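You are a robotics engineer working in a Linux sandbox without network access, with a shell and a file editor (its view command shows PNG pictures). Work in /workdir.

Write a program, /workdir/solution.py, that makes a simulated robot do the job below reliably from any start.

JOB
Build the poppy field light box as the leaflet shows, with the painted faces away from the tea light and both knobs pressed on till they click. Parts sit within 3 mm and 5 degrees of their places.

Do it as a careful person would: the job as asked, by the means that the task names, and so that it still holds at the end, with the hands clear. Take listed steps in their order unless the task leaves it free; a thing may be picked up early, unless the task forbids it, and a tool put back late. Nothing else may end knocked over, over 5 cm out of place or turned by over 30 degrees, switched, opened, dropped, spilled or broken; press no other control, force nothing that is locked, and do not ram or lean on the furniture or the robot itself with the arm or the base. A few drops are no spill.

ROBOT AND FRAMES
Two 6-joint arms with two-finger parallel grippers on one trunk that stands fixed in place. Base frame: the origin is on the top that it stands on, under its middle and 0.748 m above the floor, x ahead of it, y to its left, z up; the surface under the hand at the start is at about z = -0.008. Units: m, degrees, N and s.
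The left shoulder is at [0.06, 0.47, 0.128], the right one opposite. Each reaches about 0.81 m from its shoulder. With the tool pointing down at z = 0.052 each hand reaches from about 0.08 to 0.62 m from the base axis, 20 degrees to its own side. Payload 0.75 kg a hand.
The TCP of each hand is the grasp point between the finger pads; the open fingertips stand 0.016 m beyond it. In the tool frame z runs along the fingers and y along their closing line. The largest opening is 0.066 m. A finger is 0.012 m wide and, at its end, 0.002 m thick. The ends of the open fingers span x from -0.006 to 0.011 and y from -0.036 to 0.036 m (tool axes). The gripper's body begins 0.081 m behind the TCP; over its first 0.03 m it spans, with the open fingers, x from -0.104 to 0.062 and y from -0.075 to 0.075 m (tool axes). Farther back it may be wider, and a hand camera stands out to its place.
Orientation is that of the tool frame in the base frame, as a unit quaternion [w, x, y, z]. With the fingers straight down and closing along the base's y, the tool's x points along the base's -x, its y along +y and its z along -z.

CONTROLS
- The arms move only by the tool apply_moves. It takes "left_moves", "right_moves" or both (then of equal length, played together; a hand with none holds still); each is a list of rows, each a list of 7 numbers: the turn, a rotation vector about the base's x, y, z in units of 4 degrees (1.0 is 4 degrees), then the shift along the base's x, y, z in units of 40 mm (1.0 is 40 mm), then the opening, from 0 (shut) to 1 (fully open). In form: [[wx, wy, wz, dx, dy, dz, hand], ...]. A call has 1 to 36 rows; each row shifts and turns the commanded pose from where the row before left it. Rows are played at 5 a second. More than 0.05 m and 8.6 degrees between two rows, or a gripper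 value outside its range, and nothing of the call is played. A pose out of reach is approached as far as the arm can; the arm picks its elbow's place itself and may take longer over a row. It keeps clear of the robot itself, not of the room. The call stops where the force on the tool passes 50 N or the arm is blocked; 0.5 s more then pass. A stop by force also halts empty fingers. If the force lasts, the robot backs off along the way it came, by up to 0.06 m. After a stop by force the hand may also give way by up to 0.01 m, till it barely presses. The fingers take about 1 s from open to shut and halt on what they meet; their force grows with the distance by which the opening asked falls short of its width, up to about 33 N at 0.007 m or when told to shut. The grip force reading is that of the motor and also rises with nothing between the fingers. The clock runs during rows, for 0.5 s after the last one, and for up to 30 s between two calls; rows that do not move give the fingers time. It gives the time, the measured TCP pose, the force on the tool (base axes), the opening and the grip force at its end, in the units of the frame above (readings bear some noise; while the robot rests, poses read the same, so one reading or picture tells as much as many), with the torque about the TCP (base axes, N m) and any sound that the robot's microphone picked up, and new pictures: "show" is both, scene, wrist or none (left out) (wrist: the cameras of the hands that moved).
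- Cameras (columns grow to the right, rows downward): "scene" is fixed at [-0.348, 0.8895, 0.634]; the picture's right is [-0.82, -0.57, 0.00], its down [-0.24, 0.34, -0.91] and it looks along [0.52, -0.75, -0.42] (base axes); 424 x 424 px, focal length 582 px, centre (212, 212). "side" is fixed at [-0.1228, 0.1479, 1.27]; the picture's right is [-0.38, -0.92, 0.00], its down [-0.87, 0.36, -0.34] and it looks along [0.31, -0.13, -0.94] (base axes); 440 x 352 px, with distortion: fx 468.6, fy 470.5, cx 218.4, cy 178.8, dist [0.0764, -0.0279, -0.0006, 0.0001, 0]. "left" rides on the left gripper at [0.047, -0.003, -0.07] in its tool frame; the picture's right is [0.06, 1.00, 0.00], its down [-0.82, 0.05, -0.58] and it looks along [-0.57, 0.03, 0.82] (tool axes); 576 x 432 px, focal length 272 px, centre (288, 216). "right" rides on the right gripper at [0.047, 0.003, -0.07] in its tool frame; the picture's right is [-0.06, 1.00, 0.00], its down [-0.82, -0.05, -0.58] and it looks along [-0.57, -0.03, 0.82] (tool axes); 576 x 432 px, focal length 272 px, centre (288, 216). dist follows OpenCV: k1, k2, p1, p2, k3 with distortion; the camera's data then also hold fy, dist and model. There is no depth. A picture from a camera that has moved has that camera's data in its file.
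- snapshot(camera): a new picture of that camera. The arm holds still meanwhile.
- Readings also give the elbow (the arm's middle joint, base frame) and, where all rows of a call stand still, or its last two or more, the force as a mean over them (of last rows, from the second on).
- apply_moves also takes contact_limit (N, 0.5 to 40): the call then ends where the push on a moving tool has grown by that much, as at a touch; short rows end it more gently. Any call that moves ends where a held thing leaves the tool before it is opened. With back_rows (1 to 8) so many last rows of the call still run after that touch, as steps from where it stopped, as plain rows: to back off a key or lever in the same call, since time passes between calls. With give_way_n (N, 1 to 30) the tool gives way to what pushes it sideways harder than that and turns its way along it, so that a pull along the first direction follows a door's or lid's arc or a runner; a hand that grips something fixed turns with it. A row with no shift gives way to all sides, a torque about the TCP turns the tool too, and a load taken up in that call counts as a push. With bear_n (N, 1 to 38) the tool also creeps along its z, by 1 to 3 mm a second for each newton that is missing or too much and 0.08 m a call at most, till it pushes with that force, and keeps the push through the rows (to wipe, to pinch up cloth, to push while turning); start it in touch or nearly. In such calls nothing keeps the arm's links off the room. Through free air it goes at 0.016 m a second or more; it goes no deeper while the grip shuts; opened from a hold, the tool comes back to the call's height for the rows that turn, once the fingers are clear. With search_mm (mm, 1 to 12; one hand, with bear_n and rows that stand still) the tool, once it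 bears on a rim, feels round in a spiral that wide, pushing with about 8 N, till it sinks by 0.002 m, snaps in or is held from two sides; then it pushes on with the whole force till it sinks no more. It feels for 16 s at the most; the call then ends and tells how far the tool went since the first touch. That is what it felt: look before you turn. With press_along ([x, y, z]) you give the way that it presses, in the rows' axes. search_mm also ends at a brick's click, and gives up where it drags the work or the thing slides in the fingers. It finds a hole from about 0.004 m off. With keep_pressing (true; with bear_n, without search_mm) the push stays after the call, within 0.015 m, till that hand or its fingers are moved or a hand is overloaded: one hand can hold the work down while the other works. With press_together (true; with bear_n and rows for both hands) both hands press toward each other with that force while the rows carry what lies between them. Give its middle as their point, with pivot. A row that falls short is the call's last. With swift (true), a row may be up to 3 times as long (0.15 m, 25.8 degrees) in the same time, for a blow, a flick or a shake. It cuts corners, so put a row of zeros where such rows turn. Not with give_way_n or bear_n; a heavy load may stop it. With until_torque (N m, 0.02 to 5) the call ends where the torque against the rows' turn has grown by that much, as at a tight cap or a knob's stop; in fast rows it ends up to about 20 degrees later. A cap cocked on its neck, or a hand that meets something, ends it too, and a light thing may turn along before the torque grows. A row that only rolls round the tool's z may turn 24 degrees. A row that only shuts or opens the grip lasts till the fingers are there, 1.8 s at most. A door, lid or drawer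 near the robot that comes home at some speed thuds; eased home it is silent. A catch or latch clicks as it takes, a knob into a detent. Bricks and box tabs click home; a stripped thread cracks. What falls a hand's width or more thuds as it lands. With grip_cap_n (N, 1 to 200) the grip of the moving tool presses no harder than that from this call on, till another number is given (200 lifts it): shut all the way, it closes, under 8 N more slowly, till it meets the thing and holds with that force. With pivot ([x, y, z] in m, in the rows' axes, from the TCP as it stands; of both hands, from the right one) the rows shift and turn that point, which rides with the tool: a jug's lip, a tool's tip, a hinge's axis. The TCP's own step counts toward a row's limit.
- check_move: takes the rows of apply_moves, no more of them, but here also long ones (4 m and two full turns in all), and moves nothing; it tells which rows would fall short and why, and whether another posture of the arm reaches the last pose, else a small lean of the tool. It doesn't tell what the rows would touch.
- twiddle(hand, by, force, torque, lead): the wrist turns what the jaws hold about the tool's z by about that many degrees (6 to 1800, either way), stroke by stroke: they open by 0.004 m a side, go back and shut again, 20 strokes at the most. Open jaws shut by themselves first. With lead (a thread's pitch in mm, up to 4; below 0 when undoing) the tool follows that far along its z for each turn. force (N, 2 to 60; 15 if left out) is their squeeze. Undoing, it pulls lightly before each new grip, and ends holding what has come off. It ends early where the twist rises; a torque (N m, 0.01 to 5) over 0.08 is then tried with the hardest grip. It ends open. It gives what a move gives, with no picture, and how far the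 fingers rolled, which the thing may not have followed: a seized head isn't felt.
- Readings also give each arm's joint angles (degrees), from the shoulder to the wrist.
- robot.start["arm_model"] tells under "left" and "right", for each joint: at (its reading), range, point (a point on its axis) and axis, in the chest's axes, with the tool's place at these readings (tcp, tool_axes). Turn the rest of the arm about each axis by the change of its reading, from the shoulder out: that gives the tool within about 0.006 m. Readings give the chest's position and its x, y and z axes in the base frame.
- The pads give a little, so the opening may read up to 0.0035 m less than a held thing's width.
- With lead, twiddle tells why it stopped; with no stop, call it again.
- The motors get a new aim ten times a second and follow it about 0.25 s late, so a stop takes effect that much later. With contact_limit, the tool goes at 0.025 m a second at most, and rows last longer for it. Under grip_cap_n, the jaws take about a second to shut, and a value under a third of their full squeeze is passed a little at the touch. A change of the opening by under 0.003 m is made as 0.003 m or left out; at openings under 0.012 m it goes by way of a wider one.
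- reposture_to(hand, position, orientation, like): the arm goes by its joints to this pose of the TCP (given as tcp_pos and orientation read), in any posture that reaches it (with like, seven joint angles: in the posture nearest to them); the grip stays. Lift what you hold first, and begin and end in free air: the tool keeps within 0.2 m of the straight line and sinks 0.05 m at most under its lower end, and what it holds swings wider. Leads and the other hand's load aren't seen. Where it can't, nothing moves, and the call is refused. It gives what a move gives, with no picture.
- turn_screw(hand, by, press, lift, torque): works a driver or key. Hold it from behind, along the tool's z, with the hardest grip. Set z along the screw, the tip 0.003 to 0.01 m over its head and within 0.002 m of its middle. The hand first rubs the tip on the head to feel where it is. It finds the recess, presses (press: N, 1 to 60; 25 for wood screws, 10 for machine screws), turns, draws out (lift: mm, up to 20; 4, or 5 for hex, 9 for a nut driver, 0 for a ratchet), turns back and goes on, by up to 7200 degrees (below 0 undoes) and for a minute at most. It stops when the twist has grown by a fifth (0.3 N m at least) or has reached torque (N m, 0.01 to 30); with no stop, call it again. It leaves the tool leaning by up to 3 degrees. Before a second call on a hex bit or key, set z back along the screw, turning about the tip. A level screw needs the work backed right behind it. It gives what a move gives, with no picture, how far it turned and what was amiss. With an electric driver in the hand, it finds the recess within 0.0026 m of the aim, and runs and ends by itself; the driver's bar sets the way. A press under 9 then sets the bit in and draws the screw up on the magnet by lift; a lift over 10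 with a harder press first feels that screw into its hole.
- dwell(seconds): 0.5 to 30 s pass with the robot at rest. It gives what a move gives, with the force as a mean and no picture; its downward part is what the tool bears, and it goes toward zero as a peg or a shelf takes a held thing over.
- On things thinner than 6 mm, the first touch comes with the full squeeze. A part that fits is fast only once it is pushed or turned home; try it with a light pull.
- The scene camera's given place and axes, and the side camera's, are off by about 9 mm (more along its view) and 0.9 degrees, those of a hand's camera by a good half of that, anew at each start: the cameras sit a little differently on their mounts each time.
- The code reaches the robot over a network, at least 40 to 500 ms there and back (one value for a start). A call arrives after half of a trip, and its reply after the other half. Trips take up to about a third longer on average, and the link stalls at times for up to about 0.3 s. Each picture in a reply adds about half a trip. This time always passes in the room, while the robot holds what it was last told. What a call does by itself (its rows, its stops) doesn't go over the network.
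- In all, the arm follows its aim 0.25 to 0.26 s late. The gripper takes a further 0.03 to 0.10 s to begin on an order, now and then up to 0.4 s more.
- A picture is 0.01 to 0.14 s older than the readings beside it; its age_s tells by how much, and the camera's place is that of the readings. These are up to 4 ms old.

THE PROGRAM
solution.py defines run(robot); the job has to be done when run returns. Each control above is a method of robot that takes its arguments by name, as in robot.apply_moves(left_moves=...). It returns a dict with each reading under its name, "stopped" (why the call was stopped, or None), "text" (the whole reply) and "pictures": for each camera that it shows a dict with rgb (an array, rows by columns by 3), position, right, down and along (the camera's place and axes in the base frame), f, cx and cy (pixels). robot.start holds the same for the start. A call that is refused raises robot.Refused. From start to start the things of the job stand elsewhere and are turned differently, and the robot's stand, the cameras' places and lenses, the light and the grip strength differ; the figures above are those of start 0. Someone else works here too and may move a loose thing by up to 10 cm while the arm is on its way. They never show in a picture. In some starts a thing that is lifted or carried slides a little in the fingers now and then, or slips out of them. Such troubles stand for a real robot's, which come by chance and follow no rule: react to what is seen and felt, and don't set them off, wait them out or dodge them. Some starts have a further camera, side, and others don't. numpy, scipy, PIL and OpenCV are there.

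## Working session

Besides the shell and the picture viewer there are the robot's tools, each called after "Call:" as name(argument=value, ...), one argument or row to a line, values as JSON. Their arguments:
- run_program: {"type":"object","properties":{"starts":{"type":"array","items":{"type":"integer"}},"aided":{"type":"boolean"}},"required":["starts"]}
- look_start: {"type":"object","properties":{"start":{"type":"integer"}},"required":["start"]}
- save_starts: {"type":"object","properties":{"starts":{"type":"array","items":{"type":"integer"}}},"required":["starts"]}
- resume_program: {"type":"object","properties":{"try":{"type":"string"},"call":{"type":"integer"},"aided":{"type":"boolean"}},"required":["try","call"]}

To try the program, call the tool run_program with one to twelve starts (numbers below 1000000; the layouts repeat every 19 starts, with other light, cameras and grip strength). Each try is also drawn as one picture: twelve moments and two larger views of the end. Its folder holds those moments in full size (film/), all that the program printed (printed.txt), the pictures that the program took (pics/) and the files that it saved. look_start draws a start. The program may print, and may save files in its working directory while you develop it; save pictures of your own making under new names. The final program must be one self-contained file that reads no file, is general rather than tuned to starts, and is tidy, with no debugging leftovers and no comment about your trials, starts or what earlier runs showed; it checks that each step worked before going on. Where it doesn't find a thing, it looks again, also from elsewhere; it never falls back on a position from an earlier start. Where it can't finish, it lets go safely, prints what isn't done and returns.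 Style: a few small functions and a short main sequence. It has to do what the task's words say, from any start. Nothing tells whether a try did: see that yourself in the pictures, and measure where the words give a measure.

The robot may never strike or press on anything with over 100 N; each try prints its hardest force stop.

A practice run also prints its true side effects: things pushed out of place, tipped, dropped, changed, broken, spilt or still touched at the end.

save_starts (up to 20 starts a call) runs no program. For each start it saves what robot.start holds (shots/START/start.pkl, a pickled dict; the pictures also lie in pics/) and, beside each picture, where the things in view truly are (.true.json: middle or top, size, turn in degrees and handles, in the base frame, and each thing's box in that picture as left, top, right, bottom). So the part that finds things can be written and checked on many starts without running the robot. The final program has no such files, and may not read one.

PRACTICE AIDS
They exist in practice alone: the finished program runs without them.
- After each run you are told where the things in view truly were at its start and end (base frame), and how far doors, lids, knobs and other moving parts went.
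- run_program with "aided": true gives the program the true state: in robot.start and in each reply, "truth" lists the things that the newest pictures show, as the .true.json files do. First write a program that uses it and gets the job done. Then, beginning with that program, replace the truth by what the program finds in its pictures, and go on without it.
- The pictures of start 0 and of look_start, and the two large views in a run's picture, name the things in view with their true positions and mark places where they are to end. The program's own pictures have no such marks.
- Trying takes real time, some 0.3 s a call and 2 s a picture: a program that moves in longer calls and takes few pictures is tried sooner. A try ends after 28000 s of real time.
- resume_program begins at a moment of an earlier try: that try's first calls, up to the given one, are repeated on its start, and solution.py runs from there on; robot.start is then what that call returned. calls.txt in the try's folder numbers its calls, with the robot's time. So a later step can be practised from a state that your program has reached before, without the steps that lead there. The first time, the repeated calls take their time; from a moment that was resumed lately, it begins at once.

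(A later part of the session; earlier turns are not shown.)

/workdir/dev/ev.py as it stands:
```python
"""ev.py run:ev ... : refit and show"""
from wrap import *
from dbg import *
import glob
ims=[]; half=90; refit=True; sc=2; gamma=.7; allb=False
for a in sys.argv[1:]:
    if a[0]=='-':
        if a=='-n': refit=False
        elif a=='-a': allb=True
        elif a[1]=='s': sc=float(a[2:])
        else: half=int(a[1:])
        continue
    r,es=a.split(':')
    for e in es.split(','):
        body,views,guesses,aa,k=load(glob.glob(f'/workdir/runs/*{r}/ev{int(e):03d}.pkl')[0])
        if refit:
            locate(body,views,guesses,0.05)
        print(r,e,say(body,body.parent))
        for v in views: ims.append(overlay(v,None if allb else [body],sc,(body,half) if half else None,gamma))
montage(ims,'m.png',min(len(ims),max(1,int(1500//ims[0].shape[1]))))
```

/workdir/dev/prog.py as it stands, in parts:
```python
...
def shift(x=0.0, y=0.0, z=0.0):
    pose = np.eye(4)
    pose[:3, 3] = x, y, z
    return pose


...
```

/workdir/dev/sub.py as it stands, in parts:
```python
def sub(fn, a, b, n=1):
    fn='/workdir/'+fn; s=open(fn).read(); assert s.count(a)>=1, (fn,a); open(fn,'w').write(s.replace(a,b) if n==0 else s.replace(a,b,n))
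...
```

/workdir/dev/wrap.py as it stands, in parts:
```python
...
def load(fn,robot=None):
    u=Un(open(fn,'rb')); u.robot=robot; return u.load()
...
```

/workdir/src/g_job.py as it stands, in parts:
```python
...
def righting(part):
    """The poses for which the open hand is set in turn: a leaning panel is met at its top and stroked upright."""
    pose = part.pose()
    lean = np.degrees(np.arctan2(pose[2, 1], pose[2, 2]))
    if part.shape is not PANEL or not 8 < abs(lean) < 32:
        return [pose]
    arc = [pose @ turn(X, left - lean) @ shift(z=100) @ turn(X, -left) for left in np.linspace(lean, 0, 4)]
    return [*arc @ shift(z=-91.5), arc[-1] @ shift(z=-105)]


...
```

Call:
resume_program(
  try="027_start1234",
  call=142,
  aided=true,
)

```text
start 1234: the program ran to its end; ended at 819 s after 146 calls; force stops 0; side effects: none; picture: runs/034_start1234/film.png
truly, at the start (base frame, m): grooved base middle [0.291, 0.004, 0.059], turned -3.0 degrees; green grass panel middle [0.273, 0.228, 0.052], turned -96.0 degrees; red poppy panel middle [0.166, 0.24, 0.052], turned -96.0 degrees; yellow wheat panel middle [0.309, 0.224, 0.052], turned -96.0 degrees; purple hill panel middle [0.237, 0.232, 0.052], turned -96.0 degrees; blue sky panel middle [0.201, 0.236, 0.052], turned -96.0 degrees; side wall middle [0.346, -0.136, 0.046], turned -87.0 degrees; side wall middle [0.349, -0.188, 0.046], turned -87.0 degrees; case roof middle [0.215, -0.226, 0.014], turned -87.0 degrees; electric tea light middle [0.393, -0.304, 0.02], turned 162.0 degrees; dark wooden knob middle [0.319, -0.248, 0.014], turned -87.0 degrees; dark wooden knob middle [0.322, -0.302, 0.014], turned -87.0 degrees; light box leaflet middle [0.514, 0.029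, 0.129], turned -87.0 degrees; napkin middle [0.391, -0.427, 0.023], its own corners [[0.403, -0.347, -0.002], [0.492, -0.471, 0.003], [0.362, -0.531, -0.004], [0.258, -0.39, -0.003]], 31% lying open; case parts board middle [0.283, -0.222, 0.004], turned -87.0 degrees; cut-out board middle [0.237, 0.232, 0.005], turned -96.0 degrees
truly, at the end (base frame, m): grooved base middle [0.291, 0.004, 0.059], turned -3.0 degrees; green grass panel middle [0.272, 0.228, 0.052], turned -97.0 degrees; red poppy panel middle [0.168, 0.24, 0.052], turned -97.0 degrees; yellow wheat panel middle [0.279, 0.259, 0.064], turned -96.0 degrees; purple hill panel middle [0.291, -0.001, 0.054], turned -3.0 degrees; blue sky panel middle [0.292, 0.022, 0.054], turned -3.0 degrees; side wall middle [0.346, -0.136, 0.046], turned -87.0 degrees; side wall middle [0.349, -0.188, 0.046], turned -87.0 degrees; case roof middle [0.215, -0.226, 0.014], turned -87.0 degrees; electric tea light middle [0.294, 0.057, 0.022], turned -98.0 degrees; dark wooden knob middle [0.319, -0.248, 0.014], turned -87.0 degrees; dark wooden knob middle [0.322, -0.302, 0.014], turned -87.0 degrees; cut-out board middle [0.239, 0.232, 0.005], turned -97.0 degrees; yellow t-shirt middle [0.319, 0.456, 0.018], its own corners (two of the hem, then the upper outer ends) [[0.294, 0.407, -0.003], [0.261, 0.466, -0.002], [0.288, 0.503, -0.003], [0.391, 0.382, -0.003]], the middle of its top edge [0.31, 0.485, 0.026], 29% lying open; napkin middle [0.391, -0.427, 0.023], its own corners [[0.403, -0.347, -0.002], [0.492, -0.471, 0.003], [0.362, -0.531, -0.004], [0.258, -0.39, -0.003]], 31% lying open; case parts board middle [0.283, -0.222, 0.004], turned -87.0 degrees
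n install
    raise Trouble(f'the {part.name} is not fitted ({why}), nor are the parts after it')
prog.Trouble: the yellow panel is not fitted (the yellow panel has moved), nor are the parts after it

RESULT te1.9 bl3.0/4 pu0.3 ye280.3/7 re305.8 gr289.3/4 si181.6 si114.2 ro241.3 kn278.4 kn253.6  clicks 0
calls 288 pics 62 sim 818 real 334 cpu 38
```

```bash
cd /workdir; sed -n 1,75p runs/034_start1234/dev.txt | cut -c1-150
```

```text
STEP 3 c144 yellow panel
  travel c145 left [ 46.   6.  72.   5.  92. 155.] err [-0.1 -0.1  0.   0.2  0.1 -0.2]
  ev001 c146 l  ok  base [296.1   2.6  -0. ] yaw -3.3 tilt 0.0 match 0.80 on table n [157] S0 0.1s
  ev002 c146 l  ok  panel rack [243.  231.1  -0. ] yaw -96.6 tilt 0.0 match 0.90 on table n [187] S0 0.0s
  ev003 c146 l G8 ok  yellow panel [-5.6 74.6 18.7] yaw 0.3 tilt 25.2 match 0.86 on panel rack n [124] S0 0.3s
PLAN c146 yellow panel left tilt 27/10 base [  0. -25.   8.]
  travel c148 left [ 41. -10. 114.   8.  74. -57.] err [ 0.   0.3 -0.1  0.1  0.2  0.2]
  ev004 c149 l  ok  panel rack [243.  231.1  -0. ] yaw -96.5 tilt 0.0 match 0.90 on table n [53] S0 0.1s
  ev005 c149 l  ok  panel rack [242.7 231.5  -0. ] yaw -96.5 tilt 0.0 match 0.90 on table n [53] S0 0.0s
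  ev006 c149 l  ok  yellow panel [-5.7 74.5 17.8] yaw 0.1 tilt 27.5 match 0.82 on panel rack n [74] S0 0.0s
  settle 1.56 in 0
  settle 0.39 in 0
 squeeze c156 0 -> 0.7 F 23.0
 squeeze c157 11 -> 10.7 F 0.0
  TROUBLE 159 the yellow panel was missed
  travel c160 left [ 45.  -5.  88.  -7. 113. -31.] err [ 0.1 -0.1 -0.2 -0.1 -0.1 -0.1]
  MOVED c161 green grass pa [3. 0. 0.] at [272. 228.  52.] yaw -97.0 tilt 4
  MOVED c161 red poppy pane [2. 0. 0.] at [168. 240.  52.] yaw -97.0 tilt 0
  MOVED c161 yellow wheat p [-11.  28.   5.] at [279. 259.  64.] yaw -96.0 tilt 7
  MOVED c161 cut-out board [2. 0. 0.] at [239. 232.   5.] yaw -97.0 tilt 0
  ev007 c161 l  ok  base [296.4   2.8  -0. ] yaw -3.3 tilt 0.0 match 0.92 on table n [267] S0 0.1s
  ev008 c161 l  ok  panel rack [244.1 230.9  -0. ] yaw -96.6 tilt 0.0 match 0.93 on table n [195] S0 0.1s
  ev009 c161 l  ok  roof [  0.6 -67.6   6. ] yaw -179.8 tilt 0.0 match 0.87 on parts board n [137] S0 0.1s
  ev010 c161 l  ok  side wall [-81.9  67.8   6. ] yaw 91.0 tilt 0.0 match 0.96 on parts board n [48] S0 0.0s
  ev011 c161 l G8 ok  yellow panel [-7.9 70.  13.8] yaw -2.9 tilt 21.9 match 0.71 on panel rack n [100] S0 0.3s
PLAN c161 yellow panel left tilt 23/10 base [  0. -25.   8.]
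  travel c162 left [ 41. -10. 114.   8.  75. -61.] err [ 0.   0.2  0.  -0.1  0.2  0.3]
  ev012 c163 l  ok  panel rack [244.3 231.   -0. ] yaw -96.6 tilt 0.0 match 0.92 on table n [53] S0 0.1s
  ev013 c163 l  BAD yellow panel [-7.9 70.  13.8] yaw -2.9 tilt 21.9 match 0.49 on panel rack n [57] S0 0.1s
  ev014 c163 l G8 BAD yellow panel [-7.9 70.  13.8] yaw -2.9 tilt 21.9 match 0.28 on panel rack n [71] S0 0.1s
  TROUBLE 163 the yellow panel has moved
  travel c164 left [ 47.  -2.  95. -17. 103. -57.] err [-0.1 -0.1  0.   0.2  0.  -0.1]
  ev015 c165 l  ok  base [296.2   2.9  -0. ] yaw -3.3 tilt 0.0 match 0.94 on table n [226] S0 0.1s
  ev016 c165 l  ok  panel rack [244.6 230.8  -0. ] yaw -96.6 tilt 0.0 match 0.86 on table n [173] S0 0.0s
  ev017 c165 l G8 ok  yellow panel [-7.9 73.5 17.3] yaw 0.1 tilt 4.2 match 0.77 on panel rack n [120] S0 0.3s
PLAN c165 yellow panel left tilt 10/10 base [  0. -25.   8.]
  travel c167 left [ 39.  -8. 112.   6.  70. 120.] err [-0.2 -0.2  0.4  0.  -0.3  0.1]
  ev018 c168 l  ok  panel rack [244.9 230.8  -0. ] yaw -96.7 tilt 0.0 match 0.92 on table n [68] S0 0.1s
  ev019 c168 l  BAD yellow panel [-7.9 73.5 17.3] yaw 0.1 tilt 4.2 match 0.48 on panel rack n [75] S0 0.0s
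  ev020 c168 l G8 BAD yellow panel [-7.9 73.5 17.3] yaw 0.1 tilt 4.2 match 0.49 on panel rack n [100] S0 0.2s
  TROUBLE 168 the yellow panel has moved
  travel c169 left [ 38.  -4.  85.  21.  90. 116.] err [-0.1 -0.1 -0.1 -0.  -0.1 -0.3]
  ev021 c170 l  ok  base [296.3   2.9  -0. ] yaw -3.3 tilt 0.0 match 0.94 on table n [192] S0 0.1s
  ev022 c170 l  ok  panel rack [245.1 231.1  -0. ] yaw -96.7 tilt 0.0 match 0.92 on table n [179] S0 0.0s
  ev023 c170 l G8 BAD yellow panel [-7.8 73.5 17.3] yaw 0.1 tilt 4.2 match 0.69 on panel rack n [143] S0 0.2s
  travel c171 left [ 41.  -4.  82.  11.  91. 136.] err [-0.   0.2 -0.2 -0.1  0.2 -0.2]
  ev024 c172 l  ok  base [296.3   2.8  -0. ] yaw -3.3 tilt 0.0 match 0.98 on table n [109] S0 0.1s
  ev025 c172 l  ok  panel rack [245.1 231.1  -0. ] yaw -96.7 tilt 0.0 match 0.94 on table n [205] S0 0.0s
  ev026 c172 l G8 ok  yellow panel [ 8.1 69.5 14.8] yaw -2.8 tilt 27.7 match 0.79 on panel rack n [107] S0 0.2s
PLAN c172 yellow panel left tilt 31/10 base [  0. -25.   8.]
  travel c173 left [ 39. -12. 117.  13.  71. 115.] err [ 0.1  0.   0.2  0.2 -0.1 -0.1]
  ev027 c174 l  ok  panel rack [245.2 231.1  -0. ] yaw -96.7 tilt 0.0 match 0.98 on table n [60] S0 0.1s
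  ev028 c174 l  BAD yellow panel [ 8.1 69.5 14.8] yaw -2.8 tilt 27.7 match 0.48 on panel rack n [57] S0 0.0s
  ev029 c174 l G8 BAD yellow panel [ 8.1 69.5 14.8] yaw -2.8 tilt 27.7 match 0.58 on panel rack n [68] S0 0.2s
  TROUBLE 174 the yellow panel has moved
  travel c175 left [ 52.   2.  84.   5.  92. 129.] err [-0.   0.  -0.2 -0.   0.1  0.2]
  ev030 c176 l  ok  base [296.3   2.8  -0. ] yaw -3.3 tilt 0.0 match 0.84 on table n [86] S0 0.1s
  ev031 c176 l  ok  panel rack [245.1 231.   -0. ] yaw -96.8 tilt 0.0 match 0.93 on table n [209] S0 0.1s
  ev032 c176 l G8 ok  yellow panel [ 8.2 67.1 18.1] yaw 0.3 tilt 34.9 match 0.71 on panel rack n [118] S0 0.2s
PLAN c176 yellow panel left tilt 37/10 base [  0. -25.   8.]
  travel c178 left [ 80.  -8. 125. -39.  75.   0.] err [ 0.2 -0.1  0.2  0.  -0.2  0.4]
  ev033 c179 l  BAD yellow panel [ 8.2 67.1 18.1] yaw 0.3 tilt 34.9 match 0.52 on panel rack n [66] S0 0.1s
  ev034 c179 l G8 ok  yellow panel [ 1.9 67.6 10.8] yaw 0.1 tilt 21.4 match 0.70 on panel rack n [48] S0 0.1s
  TROUBLE 179 the yellow panel has moved
PLAN c180 yellow panel left tilt 23/10 base [  0. -25.   8.]
  travel c181 left [ 42.  -9. 114.   8.  73. -58.] err [-0.1  0.4 -0.   0.1  0.1 -0.2]
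  ev035 c182 l  ok  panel rack [245.2 231.   -0. ] yaw -96.7 tilt 0.0 match 0.91 on table n [52] S0 0.1s
  ev036 c182 l  BAD yellow panel [ 1.9 67.6 10.8] yaw 0.1 tilt 21.4 match 0.53 on panel rack n [56] S0 0.1s
  ev037 c182 l G8 BAD yellow panel [ 1.9 67.6 10.8] yaw 0.1 tilt 21.4 match 0.34 on panel rack n [69] S0 0.2s
  TROUBLE 182 the yellow panel has moved
  travel c183 left [  51.   -7.   90.  -17.   89. -125.] err [ 0.  -0.1  0.2 -0.1  0.1 -0. ]
  ev038 c184 l  ok  base [296.3   2.9  -0. ] yaw -3.3 tilt 0.0 match 0.93 on table n [121] S0 0.2s
  ev039 c184 l  ok  panel rack [245.3 231.1  -0. ] yaw -96.7 tilt 0.0 match 0.91 on table n [201] S0 0.1s
  ev040 c184 l G8 BAD yellow panel [ 1.9 67.6 10.8] yaw 0.1 tilt 21.4 match 0.54 on panel rack n [107] S0 0.3s
  travel c185 left [  48.   -5.   92.  -12.   85. -134.] err [ 0.1 -0.1  0.1 -0.   0.2  0.2]
```

```bash
cd /workdir && ls runs/034_start1234/pics | head -20; ls runs/034_start1234/film; cat dev/m2.py | head -20; python - <<'E'
import pickle,numpy as np
C=pickle.load(open('/workdir/runs/034_start1234/calls.pkl','rb'))
for n,name,kw,o in C[:20]:
    t=[t for t in o.get('truth') or [] if 'wheat' in t['name']]
    print(n,name,np.round(np.array(o['left_tcp_pos'])*1000),round(o['left_gripper_width']*1000,1),o['left_force'],t and (t[0]['centre'],t[0]['yaw'],t[0]['tilt']), 'heard' in o['text'] and o['text'].split('heard')[1][:60])
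E
```

```text
179_left.json
179_left.png
182_left.json
182_left.png
195_left.json
195_left.png
197_left.json
197_left.png
200_left.json
200_left.png
203_left.json
203_left.png
205_left.json
205_left.png
207_left.json
207_left.png
209_left.json
209_left.png
212_left.json
212_left.png
00_434s.png
01_458s.png
02_485s.png
03_540s.png
04_569s.png
05_603s.png
06_637s.png
07_672s.png
08_712s.png
09_797s.png
10_818s.png
11_819s.png
import sys,cv2,numpy as np
# usage: m2.py out cols scale rot files...
out,cols,sc,rot=sys.argv[1],int(sys.argv[2]),float(sys.argv[3]),int(sys.argv[4]); ims=[]
for f in sys.argv[5:]:
    im=cv2.imread(f)
    if rot: im=im[::-1,::-1]
    im=cv2.resize(im,None,fx=sc,fy=sc,interpolation=cv2.INTER_CUBIC if sc>1 else cv2.INTER_AREA)
    cv2.putText(im,f.split('/')[-1][:-4],(3,14),0,0.5,(0,255,255),1); ims.append(im)
H=max(i.shape[0] for i in ims); W=max(i.shape[1] for i in ims)
ims=[np.pad(i,((0,H-i.shape[0]),(0,W-i.shape[1]),(0,0))) for i in ims]
while len(ims)%cols: ims.append(np.zeros_like(ims[0]))
cv2.imwrite(out,np.vstack([np.hstack(ims[i:i+cols]) for i in range(0,len(ims),cols)]))
143 reposture_to [312. 228. 230.] 0.0 [6.1, -4.8, 1.5] ([0.29, 0.231, 0.059], -96.0, 25) False
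144 reposture_to [312. 228. 230.] 0.0 [5.1, -5.1, 3.2] ([0.29, 0.231, 0.059], -96.0, 25) False
145 apply_moves [340. 158. 283.] 66.0 [-4.7, 5.2, -5.6] ([0.29, 0.231, 0.059], -96.0, 25) FalseTraceback (most recent call last):
  File "<stdin>", line 5, in <module>
KeyError: 'left_tcp_pos'
```

```bash
cd /workdir && python - <<'E'
import pickle,numpy as np
C=pickle.load(open('/workdir/runs/034_start1234/calls.pkl','rb'))
for n,name,kw,o in C[:20]:
    if name=='snapshot': continue
    t=[t for t in o.get('truth') or [] if 'wheat' in t['name']]
    print(n,name,np.round(np.array(o['left_tcp_pos'])*1000),round(o['left_gripper_width']*1000,1),o['left_force'],t and (t[0]['centre'],t[0]['yaw'],t[0]['tilt']), 'heard' in o['text'] and o['text'].split('heard')[1][:60])
E
cd dev; python ev.py 034_start1234:3 034_start1234:6 034_start1234:11 034_start1234:17 034_start1234:23 034_start1234:26 | tail -8
```

```text
143 reposture_to [312. 228. 230.] 0.0 [6.1, -4.8, 1.5] ([0.29, 0.231, 0.059], -96.0, 25) False
144 reposture_to [312. 228. 230.] 0.0 [5.1, -5.1, 3.2] ([0.29, 0.231, 0.059], -96.0, 25) False
145 apply_moves [340. 158. 283.] 66.0 [-4.7, 5.2, -5.6] ([0.29, 0.231, 0.059], -96.0, 25) False
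147 apply_moves [278. 241. 175.] 30.0 [5.1, -5.1, 0.8] ([0.29, 0.231, 0.059], -96.0, 25) False
148 apply_moves [272. 248. 167.] 30.0 [5.8, -5.1, 1.5] ([0.29, 0.231, 0.059], -96.0, 25) False
150 apply_moves [266. 244. 133.] 20.0 [1.3, -0.4, 2.7] ([0.29, 0.231, 0.059], -96.0, 25) False
151 apply_moves [267. 240. 111.] 20.0 [-0.9, 0.7, 3.2] ([0.29, 0.231, 0.059], -96.0, 25) False
152 apply_moves [284. 239. 117.] 20.0 [-5.1, 3.9, -2.2] ([0.294, 0.231, 0.061], -96.0, 21) False
153 apply_moves [298. 237. 121.] 20.0 [-5.2, 2.7, -2.3] ([0.301, 0.23, 0.062], -96.0, 14) False
154 apply_moves [314. 235. 123.] 20.0 [-5.4, 4.1, -2.3] ([0.309, 0.23, 0.064], -97.0, 5) False
155 apply_moves [312. 234. 108.] 20.0 [0.3, 0.6, 2.3] ([0.308, 0.23, 0.064], -97.0, 7) False
156 apply_moves [312. 235. 106.] 0.7 [-1.9, 1.2, 2.6] ([0.312, 0.229, 0.064], -96.0, 2) False
157 apply_moves [312. 235. 106.] 10.7 [-3.1, 2.3, 0.4] ([0.309, 0.23, 0.064], -96.0, 5) False
158 apply_moves [313. 240. 129.] 10.7 [0.4, -0.7, -5.0] ([0.307, 0.24, 0.084], -96.0, 8) False
159 apply_moves [313. 240. 159.] 10.7 [1.0, -0.7, -4.9] ([0.307, 0.236, 0.113], -95.0, 3) False
160 apply_moves [272. 293. 278.] 65.8 [1.2, -0.7, -3.7] ([0.279, 0.259, 0.064], -96.0, 7) False
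162 apply_moves [275. 251. 164.] 29.8 [5.8, -4.9, 1.8] ([0.279, 0.259, 0.064], -96.0, 7) False
034_start1234 3 yellow panel [-5.6 74.6 18.7] yaw 0.3 tilt 25.2 match 0.86
034_start1234 6 yellow panel [-5.7 74.5 17.8] yaw 0.1 tilt 27.5 match 0.82
034_start1234 11 yellow panel [-7.8 74.4 18.7] yaw 0.0 tilt 3.2 match 0.73
034_start1234 17 yellow panel [-7.9 73.9 10.8] yaw 0.2 tilt 4.2 match 0.76
034_start1234 23 yellow panel [ 6.8 73.1 22.1] yaw 0.2 tilt 25.8 match 0.72
034_start1234 26 yellow panel [ 3.8 67.2 18.9] yaw 0.4 tilt 22.0 match 0.71
```

View /workdir/dev/m.png

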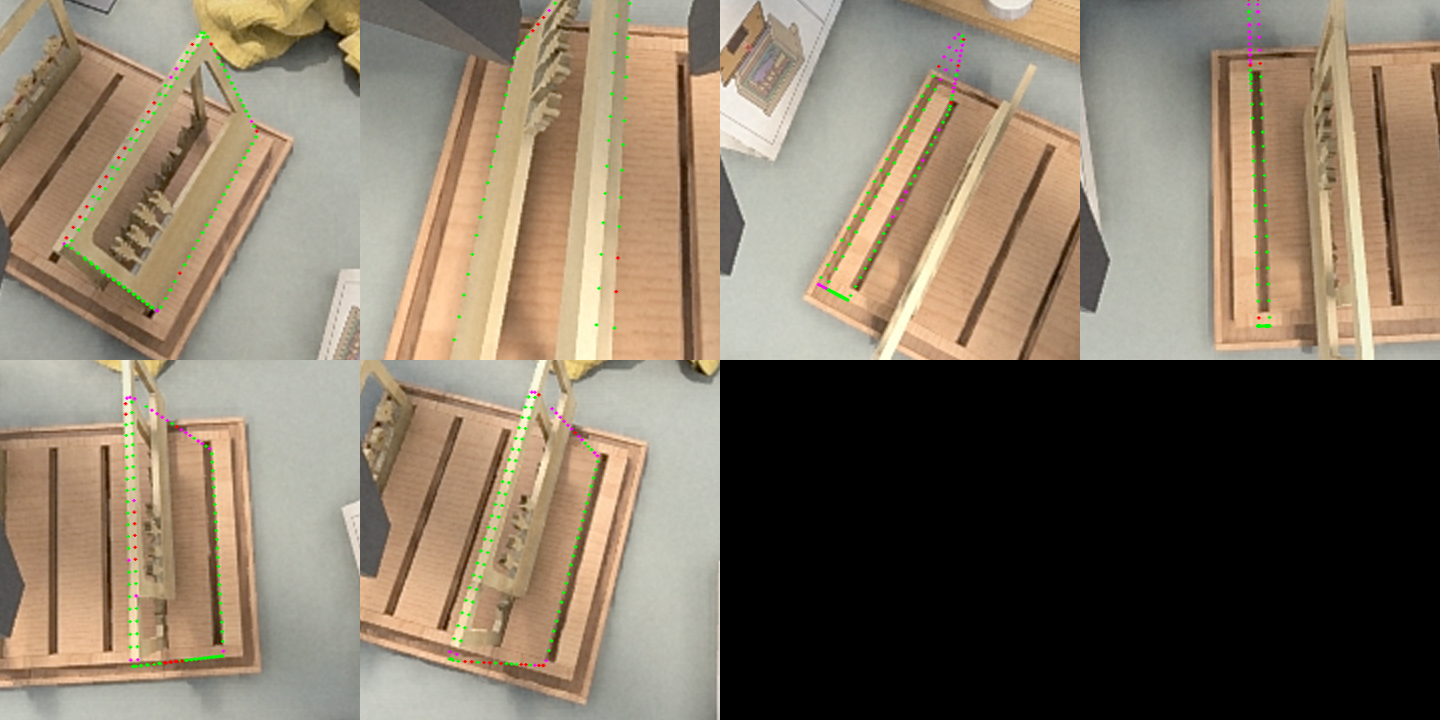

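```bash
cd /workdir && python - <<'E'
import pickle,numpy as np
C=pickle.load(open('/workdir/runs/031_start1234/calls.pkl','rb'))
for n,name,kw,o in C[143:160]:
    if name=='snapshot': continue
    t=[t for t in o.get('truth') or [] if 'wheat' in t['name']]
    print(n,name,np.round(np.array(o['left_tcp_pos'])*1000),round(o['left_gripper_width']*1000,1),t and (t[0]['centre'],t[0]['yaw'],t[0]['tilt']))
E
cd dev; python - <<'E'
from sub import *
sub('src/g_job.py',"arc[-1] @ shift(z=-105)]","arc[-1] @ shift(z=-100)]")
E
bash build.sh
```

```text
145 apply_moves [294.   4. 163.] 11.0 ([0.309, 0.224, 0.052], -96.0, 0)
146 apply_moves [294.   4. 163.] 11.0 ([0.309, 0.224, 0.052], -96.0, 0)
147 apply_moves [312. 236. 156.] 30.0 ([0.309, 0.224, 0.052], -96.0, 0)
148 apply_moves [311. 239. 156.] 30.0 ([0.309, 0.224, 0.052], -96.0, 0)
150 apply_moves [311. 234. 124.] 20.0 ([0.309, 0.224, 0.052], -96.0, 0)
151 apply_moves [310. 230. 102.] 20.0 ([0.309, 0.224, 0.052], -96.0, 0)
152 apply_moves [309. 230. 101.] 3.0 ([0.308, 0.224, 0.052], -96.0, 1)
153 apply_moves [309. 230. 116.] 3.0 ([0.308, 0.224, 0.067], -97.0, 1)
154 apply_moves [309. 231. 248.] 3.0 ([0.308, 0.224, 0.2], -97.0, 1)
155 apply_moves [340. -32. 235.] 3.0 ([0.344, -0.049, 0.189], -28.0, 12)
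156 apply_moves [292. -13. 206.] 3.0 ([0.289, -0.021, 0.156], -3.0, 0)
157 apply_moves [292. -13. 206.] 3.0 ([0.289, -0.021, 0.156], -3.0, 0)
158 apply_moves [292. -13. 206.] 3.0 ([0.289, -0.021, 0.156], -3.0, 0)
160 apply_moves [297. -13. 125.] 3.0 ([0.292, -0.021, 0.075], -3.0, 3)
```

Call:
resume_program(
  try="027_start1234",
  call=142,
  aided=true,
)

```text
start 1234: the program ran to its end; ended at 516 s after 41 calls; force stops 0; side effects: none; picture: runs/035_start1234/film.png
truly, at the start (base frame, m): grooved base middle [0.291, 0.004, 0.059], turned -3.0 degrees; green grass panel middle [0.273, 0.228, 0.052], turned -96.0 degrees; red poppy panel middle [0.166, 0.24, 0.052], turned -96.0 degrees; yellow wheat panel middle [0.309, 0.224, 0.052], turned -96.0 degrees; purple hill panel middle [0.237, 0.232, 0.052], turned -96.0 degrees; blue sky panel middle [0.201, 0.236, 0.052], turned -96.0 degrees; side wall middle [0.346, -0.136, 0.046], turned -87.0 degrees; side wall middle [0.349, -0.188, 0.046], turned -87.0 degrees; case roof middle [0.215, -0.226, 0.014], turned -87.0 degrees; electric tea light middle [0.393, -0.304, 0.02], turned 162.0 degrees; dark wooden knob middle [0.319, -0.248, 0.014], turned -87.0 degrees; dark wooden knob middle [0.322, -0.302, 0.014], turned -87.0 degrees; light box leaflet middle [0.514, 0.029, 0.129], turned -87.0 degrees; napkin middle [0.391, -0.427, 0.023], its own corners [[0.403, -0.347, -0.002], [0.492, -0.471, 0.003], [0.362, -0.531, -0.004], [0.258, -0.39, -0.003]], 31% lying open; case parts board middle [0.283, -0.222, 0.004], turned -87.0 degrees; cut-out board middle [0.237, 0.232, 0.005], turned -96.0 degrees
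truly, at the end (base frame, m): grooved base middle [0.291, 0.004, 0.059], turned -3.0 degrees; green grass panel middle [0.274, 0.228, 0.052], turned -97.0 degrees; red poppy panel middle [0.167, 0.24, 0.052], turned -97.0 degrees; yellow wheat panel middle [0.289, -0.021, 0.054], turned -3.0 degrees; purple hill panel middle [0.291, -0.001, 0.054], turned -3.0 degrees; blue sky panel middle [0.292, 0.022, 0.054], turned -3.0 degrees; side wall middle [0.346, -0.136, 0.046], turned -87.0 degrees; side wall middle [0.349, -0.188, 0.046], turned -87.0 degrees; case roof middle [0.215, -0.226, 0.014], turned -87.0 degrees; electric tea light middle [0.294, 0.057, 0.022], turned -98.0 degrees; dark wooden knob middle [0.319, -0.248, 0.014], turned -87.0 degrees; dark wooden knob middle [0.322, -0.302, 0.014], turned -87.0 degrees; case parts board middle [0.283, -0.222, 0.004], turned -87.0 degrees; light box leaflet middle [0.514, 0.029, 0.129], turned -87.0 degrees; cut-out board middle [0.239, 0.232, 0.005], turned -97.0 degrees; napkin middle [0.391, -0.427, 0.023], its own corners [[0.403, -0.347, -0.002], [0.492, -0.471, 0.003], [0.362, -0.531, -0.004], [0.258, -0.39, -0.003]], 31% lying open
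RESULT te1.9 bl3.0/4 pu0.3 ye0.7 re306.1 gr289.2 si181.6 si114.2 ro241.3 kn278.4 kn253.6  clicks 0
calls 183 pics 12 sim 514 real 101 cpu 4
```

```bash
cd /workdir && echo '{}' > dev/cfg.json && cat src/a_geom.py src/b_scene.py
```

```text
"""Builds the poppy field light box with two arms and their hand cameras.

Every part is found by fitting its edges in the hand cameras' pictures. One Kalman filter holds the poses of all
things and the arms' calibration. While one hand fits a part, the other hand's camera watches it.
Lengths are in mm, angles in degrees, poses are 4 x 4 matrices and twists are (rotation in radians, shift).
"""
import copy
import itertools
import re

import cv2
import numpy as np
from numpy.linalg import inv, norm
from scipy.optimize import linear_sum_assignment
from scipy.spatial import ConvexHull
from scipy.spatial.distance import cdist
from scipy.spatial.transform import Rotation

RNG = np.random.default_rng(0)
X, Y, Z = 0, 1, 2


class Trouble(Exception):
    """A step did not work."""


SETBACKS = Trouble, ValueError  # numpy and scipy raise the latter where a fit breaks down


# ---------------------------------------------------------------- poses

def shift(x=0.0, y=0.0, z=0.0):
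    pose = np.eye(4)
    pose[:3, 3] = x, y, z
    return pose


def turn(axis, degrees):
    angle = np.radians(degrees)
    pose = np.tile(np.eye(4), np.shape(angle) + (1, 1))
    i, j = (axis + 1) % 3, (axis + 2) % 3
    pose[..., i, i] = pose[..., j, j] = np.cos(angle)
    pose[..., j, i], pose[..., i, j] = np.sin(angle), -np.sin(angle)
    return pose


def carry(pose, points):
    return points @ pose[..., :3, :3].swapaxes(-1, -2) + pose[..., None, :3, 3]


def pose_of(twist):
    pose = np.tile(np.eye(4), twist.shape[:-1] + (1, 1))
    pose[..., :3, :3], pose[..., :3, 3] = Rotation.from_rotvec(twist[..., :3]).as_matrix(), twist[..., 3:]
    return pose


def twist_of(pose):
    return np.concatenate([Rotation.from_matrix(pose[..., :3, :3]).as_rotvec(), pose[..., :3, 3]], -1)


def adjoint(pose):
    rotation = pose[:3, :3]
    return np.block([[rotation, np.zeros((3, 3))], [np.cross(pose[:3, 3], rotation.T).T, rotation]])


def spread(degrees, mm, about=np.eye(4)):
    """Covariance of a pose that is uncertain by these turns and shifts in the frame `about`."""
    root = adjoint(about) * np.r_[np.radians(degrees) * np.ones(3), np.array(mm) * np.ones(3)]
    return root @ root.T


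def unit(vectors):
    return vectors / (norm(vectors, axis=-1, keepdims=True) + 1e-9)


def heading(pose):
    return np.degrees(np.arctan2(pose[1, 0], pose[0, 0]))


DOWN = turn(Y, 180)


# ---------------------------------------------------------------- shapes

def solid(corners):
    """The ten planes (some repeated) that bound a convex solid."""
    return np.resize(np.unique(ConvexHull(corners).equations.round(5), axis=0), (10, 4))


def block(xs, ys, zs):
    return solid(list(itertools.product(xs, ys, zs)))


def circle(x, y, z, radius, count):
    angle = (np.arange(count) + 0.5) * 2 * np.pi / count
    return np.stack([x + radius * np.cos(angle), y + radius * np.sin(angle), z + 0 * angle], 1)


def post(x, y, zs, radius):
    return solid(np.vstack([circle(x, y, z, radius, 8) for z in zs]))


def line(start, end, step=6):
    """Rows of (point, direction) along an edge."""
    run = np.subtract(end, start)
    count = max(2, round(norm(run) / step))
    return np.c_[start + np.outer((np.arange(count) + 0.5) / count, run), np.tile(unit(run), (count, 1))]


def loop(corners, step=6):
    return np.vstack([line(a, b, step) for a, b in zip(corners, np.roll(corners, 1, 0))])


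def frame(xs, ys, z, step=6):
    return loop([(xs[0], ys[0], z), (xs[1], ys[0], z), (xs[1], ys[1], z), (xs[0], ys[1], z)], step)


def box(xs, ys, zs, step=6):
    uprights = [line((x, y, zs[0]), (x, y, zs[1]), step) for x in xs for y in ys]
    return np.vstack([frame(xs, ys, z, step) for z in zs] + uprights)


def ring(x, y, z, radius):
    points = circle(x, y, z, radius, int(np.clip(2 * radius, 10, 30)))
    return np.c_[points, unit(np.cross((0, 0, 1), points - (x, y, z)))]


def lathe(x, y, profile):
    return np.vstack([circle(x, y, z, radius, 36) for radius, z in profile])


def grid(xs, ys, zs, step=18):
    axes = [np.linspace(a, b, int(np.ceil((b - a) / step)) + 1) for a, b in (xs, ys, zs)]
    return np.array(list(itertools.product(*axes)))


class Shape:
    """Sharp edges, round pieces (seen by their outline), solids that hide and block, points on the skin.

    A picture shows it well with `enough` edge samples, and it counts as found where the share `need` of them match.
    """

    def __init__(self, edges, solids, rounds=(), skin=None, colour='wood', core=None, need=0.62, enough=60):
        self.edges, self.solids, self.rounds = np.vstack([np.empty((0, 6)), *edges]), np.array(solids), rounds
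        self.skin, self.colour, self.need, self.enough = skin, colour, need, enough
        points = np.vstack([self.edges[:, :3], *rounds])
        self.middle = (points.min(0) + points.max(0)) / 2
        self.core = core if core is not None else self.middle + 0.6 * (self.edges[::8, :3] - self.middle)

    def outline(self, eye):
        """Edge samples as seen from the eye, hidden ones included. A shape without edges shows only its contour."""
        rows = [self.edges]
        for points in self.rounds:
            ray = unit(points.mean(0) - eye)
            rim = points[cv2.convexHull(flattened(points, eye, ray), returnPoints=False)[:, 0]]
            rim = np.vstack([rim, rim[:1]])
            runs = np.diff(rim, axis=0)
            seen = norm(np.cross(runs, ray), axis=1)
            marks = np.r_[0, np.cumsum(seen)]
            at = np.arange(0.5, marks[-1], np.clip(marks[-1] / 36, 2, 6))
            piece = np.searchsorted(marks, at) - 1
            share = (at - marks[piece]) / seen[piece]
            rows.append(np.c_[rim[piece] + share[:, None] * runs[piece], unit(runs[piece])])
        rows = np.vstack(rows)
        for points in self.rounds * (not len(self.edges)):
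            hull, samples = cv2.convexHull(flattened(points, eye, ray)), flattened(rows[:, :3], eye, ray)
            rows = rows[[cv2.pointPolygonTest(hull, at, True) < 0.2 for at in samples.tolist()]]
        return rows


def flattened(points, eye, ray):
    """The points in perspective, at about their true scale."""
    across, depths = unit(np.cross(ray, (0.01, 0.02, 1))), (points - eye) @ ray
    return np.float32((points - eye) @ np.stack([across, np.cross(ray, across)], 1) * norm(eye) / depths[:, None])


ROD_X, ROD_Y, ROD_TOP, DECK, WALL_TOP, ROOF_TOP, FLOOR = 80, -25, 126, 20, 108.5, 115.5, 6


def base_shape():
    profile = [(91.5, -78.6, 0.5), (91.5, 78.6, 0.5), (92, 79, 15), (92, 29, 15), (92, 29, DECK), (92, -79.2, DECK)]
    edges = [loop([(side * x, y, z) for x, y, z in profile]) for side in (-1, 1)]
    edges += [line((-x, y, z), (x, y, z)) for x, y, z in profile if (y, z) != (29, 15)]
    edges += [frame((-70.8, 70.8), (y - 3.4, y + 3.4), DECK, 12) for y in ROD_Y + 20 * np.arange(-2, 3)]
    edges.append(ring(0, 54, 15, 19.7))
    solids, rounds = [block((-91.6, 91.6), (-78.7, y), (0, z)) for y, z in ((29, DECK), (78.7, 15))], []
    for x, (dy, top) in itertools.product((-ROD_X, ROD_X), ((0, ROD_TOP), (-34, DECK + 10), (34, DECK + 10))):
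        rounds.append(lathe(x, ROD_Y + dy, [(2.95, DECK), (2.95, top - 1), (1.9, top)]))
        solids.append(post(x, ROD_Y + dy, (DECK, top - 0.5), 3))
    return Shape(edges, solids, rounds, need=0.57, enough=90)


def board_shape(x, y, edges=(), solids=()):
    edges = [box((-x, x), (-y, y), (0, 9.5), 9), frame((4 - x, x - 4), (4 - y, y - 4), 9.5, 9), *edges]
    rims = [block((s * x, s * (x - 4)), (-y, y), (0, 9.5)) for s in (1, -1)]
    rims += [block((-x, x), (s * y, s * (y - 4)), (0, 9.5)) for s in (1, -1)]
    return Shape(edges, [block((-x, x), (-y, y), (0, FLOOR)), *rims, *solids], colour=None)


def slab_shape(x, y, height, holes=(), colour='wood', edges=(), solids=()):
    size = (-x, x), (-y, y), (0, height)
    edges = [box(*size), *[ring(*hole, height, 3.7) for hole in holes], *edges]
    return Shape(edges, [block(*size), *solids], skin=grid(*size), colour=colour)


def leaflet_shape():
    """The leaning sheet, its prop and the room's wall behind it."""
    sheet = carry(turn(X, -30), np.array([(-212, 0, 0), (212, 0, 0), (212, 0, 305), (-212, 0, 305)]))
    solids = [solid(np.vstack([sheet, [(-212, 193, 0), (212, 193, 0)]])), block((-900, 900), (215, 900), (0, 1500))]
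    return Shape([loop(sheet, 10)], solids, colour='white', enough=80)


BASE, LEAFLET = base_shape(), leaflet_shape()
TRAY = board_shape(115, 130, solids=[post(x, y, (0, FLOOR + 10), 3.5) for x in (-82, -30) for y in (34, 102)])
SLOTS = 36 * np.arange(-2, 3)
RACK = board_shape(90, 100, [frame((-78, 78), (-88, 88), 17.7, 9)], [block((-78, 78), (-88, 88), (0, 17.7))])
FULL_RACK = Shape([RACK.edges, *[box((-70, 70), (y - 2, y + 2), (FLOOR, FLOOR + 100)) for y in SLOTS]],
                  [*RACK.solids, *[block((-70, 70), (y - 2, y + 2), (FLOOR, FLOOR + 100)) for y in SLOTS]],
                  colour=None, enough=150)
PANEL = slab_shape(70, 2, 100, colour=None)
WALL = slab_shape(52, 7, WALL_TOP - DECK, [(-34, 0), (0, 0), (34, 0)])
ROOF = slab_shape(92, 54, 7, [(-ROD_X, 0), (ROD_X, 0)], edges=[frame((-33, 33), (-8, 8), 7)],
                  solids=[block((-33, 33), (-8, 8), (7, 24))])
ROOF.rounds = [np.vstack([grid((-33, 33), (-8, 8), (7, 23), 99), grid((-31, 31), (-6, 6), (25, 25), 99)])]
LIGHT = Shape([ring(0, 0, 18.5, 18.6)], [post(0, 0, (0, 18), 19.5), post(0, 0, (18, 33), 4)],
              [lathe(0, 0, [(18.9, 0.3), (18.9, 18)]), lathe(0, 0, [(3, 19), (4.6, 24), (4, 28), (0.4, 37)])],
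              lathe(0, 0, [(19, 0), (19, 18)])[::4], 'white', circle(0, 0, 18.5, 13, 12), 0.55, 45)
KNOB = Shape([], [post(0, 0, (0, 13), 8), post(0, 0, (12.7, 23), 9.6)],
             [lathe(0, 0, [(7, 0), (7.7, 0.7), (7.7, 14)]),
              lathe(0, 0, [(8.5, 12.5), (9.75, 16.5), (8.9, 22), (5, 24.4), (1, 25)])],
             lathe(0, 0, [(8, 0), (10, 17), (5, 25)])[::6], 'brown',
             np.vstack([circle(0, 0, z, 3.5, 4) for z in (4, 9, 15, 20)]), 0.6, 25)


# ---------------------------------------------------------------- what is known of the room

class Body:
    """A frame that hangs on a parent frame. Its error is six numbers of the scene's filter."""

    def __init__(self, scene, name, shape=None, parent=None, local=np.eye(4), covariance=None):
        self.scene, self.name, self.shape, self.known = scene, name, shape, shape is None
        self.places, self.fumbled = {}, False
        self.slot = slice(6 * len(scene.bodies), 6 * len(scene.bodies) + 6)
        scene.bodies.append(self)
        scene.covariance = np.pad(scene.covariance, (0, 6))
        self.hang(parent, local, np.zeros((6, 6)) if covariance is None else covariance)

    def hang(self, parent, local, covariance):
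        self.parent, self.local = parent, local
        self.scene.covariance[self.slot] = self.scene.covariance[:, self.slot] = 0
        self.scene.covariance[self.slot, self.slot] = covariance

    def remember(self, parent, local):
        """Notes a place at which to look for it first."""
        self.places['seat' if parent.shape is BASE else 'home'] = parent, local

    def loosen(self, covariance):
        self.scene.covariance[self.slot, self.slot] += covariance

    def correct(self, error):
        self.local = self.local @ pose_of(error)

    def pose(self):
        return self.parent.pose() @ self.local if self.parent else self.local

    def middle(self):
        return carry(self.pose(), self.shape.middle[None])[0]

    def pose_in(self, other):
        return inv(other.pose()) @ self.pose()

    def jacobian(self):
        """From the filter's errors to this frame's twist in the room."""
        rows = self.parent.jacobian() if self.parent else np.zeros((6, len(self.scene.covariance)))
        rows[:, self.slot] += adjoint(self.pose())
        return rows


class Scene:
    def __init__(self):
        self.bodies, self.arms, self.covariance, self.unseen = [], [], np.zeros((0, 0)), []
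        self.part, self.clicked, self.changes = None, set(), 0
        self.table = Body(self, 'table', None, None, shift(z=-6), spread(0, (0, 0, 5)))
        self.tray = Body(self, 'parts board', TRAY)

    def listen(self, reply):
        """A click is put down to the part that is being worked on."""
        if re.search('heard:.*(snap|click)', reply['text']) and self.part and self.part.shape is KNOB:
            self.clicked.add(self.part)

    def things(self):
        return [body for body in self.bodies if body.shape and body.known]

    def loose(self):
        """The parts that are known to lie about."""
        return [body for body in self.things()
                if body.shape.skin is not None and body.parent in (self.table, self.tray)]

    def solids(self, without=()):
        planes = [body.shape.solids @ inv(body.pose()) for body in self.things() if body not in without]
        return np.concatenate([np.empty((0, 10, 4)), *planes])

    def correct(self, error):
        for body in self.bodies:
            body.correct(error[body.slot])

    def save(self):
        return [(body.parent, body.local, body.known) for body in self.bodies], self.covariance.copy()

    def restore(self, saved):
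        for body, state in zip(self.bodies, saved[0]):
            body.parent, body.local, body.known = state
        self.covariance = saved[1].copy()


def hidden(points, eye, solids, skin=0.4):
    """Whether the ray from the eye to each point passes through a solid."""
    start = solids @ np.r_[eye, 1] + skin
    rate = solids[..., :3] @ (points - eye).T + 1e-9
    cut = -start[..., None] / rate
    enter, leave = np.where(rate < 0, cut, 0).max(1), np.where(rate > 0, cut, 1).min(1)
    return (np.maximum(enter, 0) < np.minimum(leave, 1)).any(0)


def distance(points, solids):
    """From each point to the nearest solid (a lower bound near its corners)."""
    gaps = points.reshape(-1, 3) @ solids[..., :3].reshape(-1, 3).T + solids[..., 3].ravel()
    return gaps.reshape(*points.shape[:-1], -1, 10).max(-1).min(-1)
```

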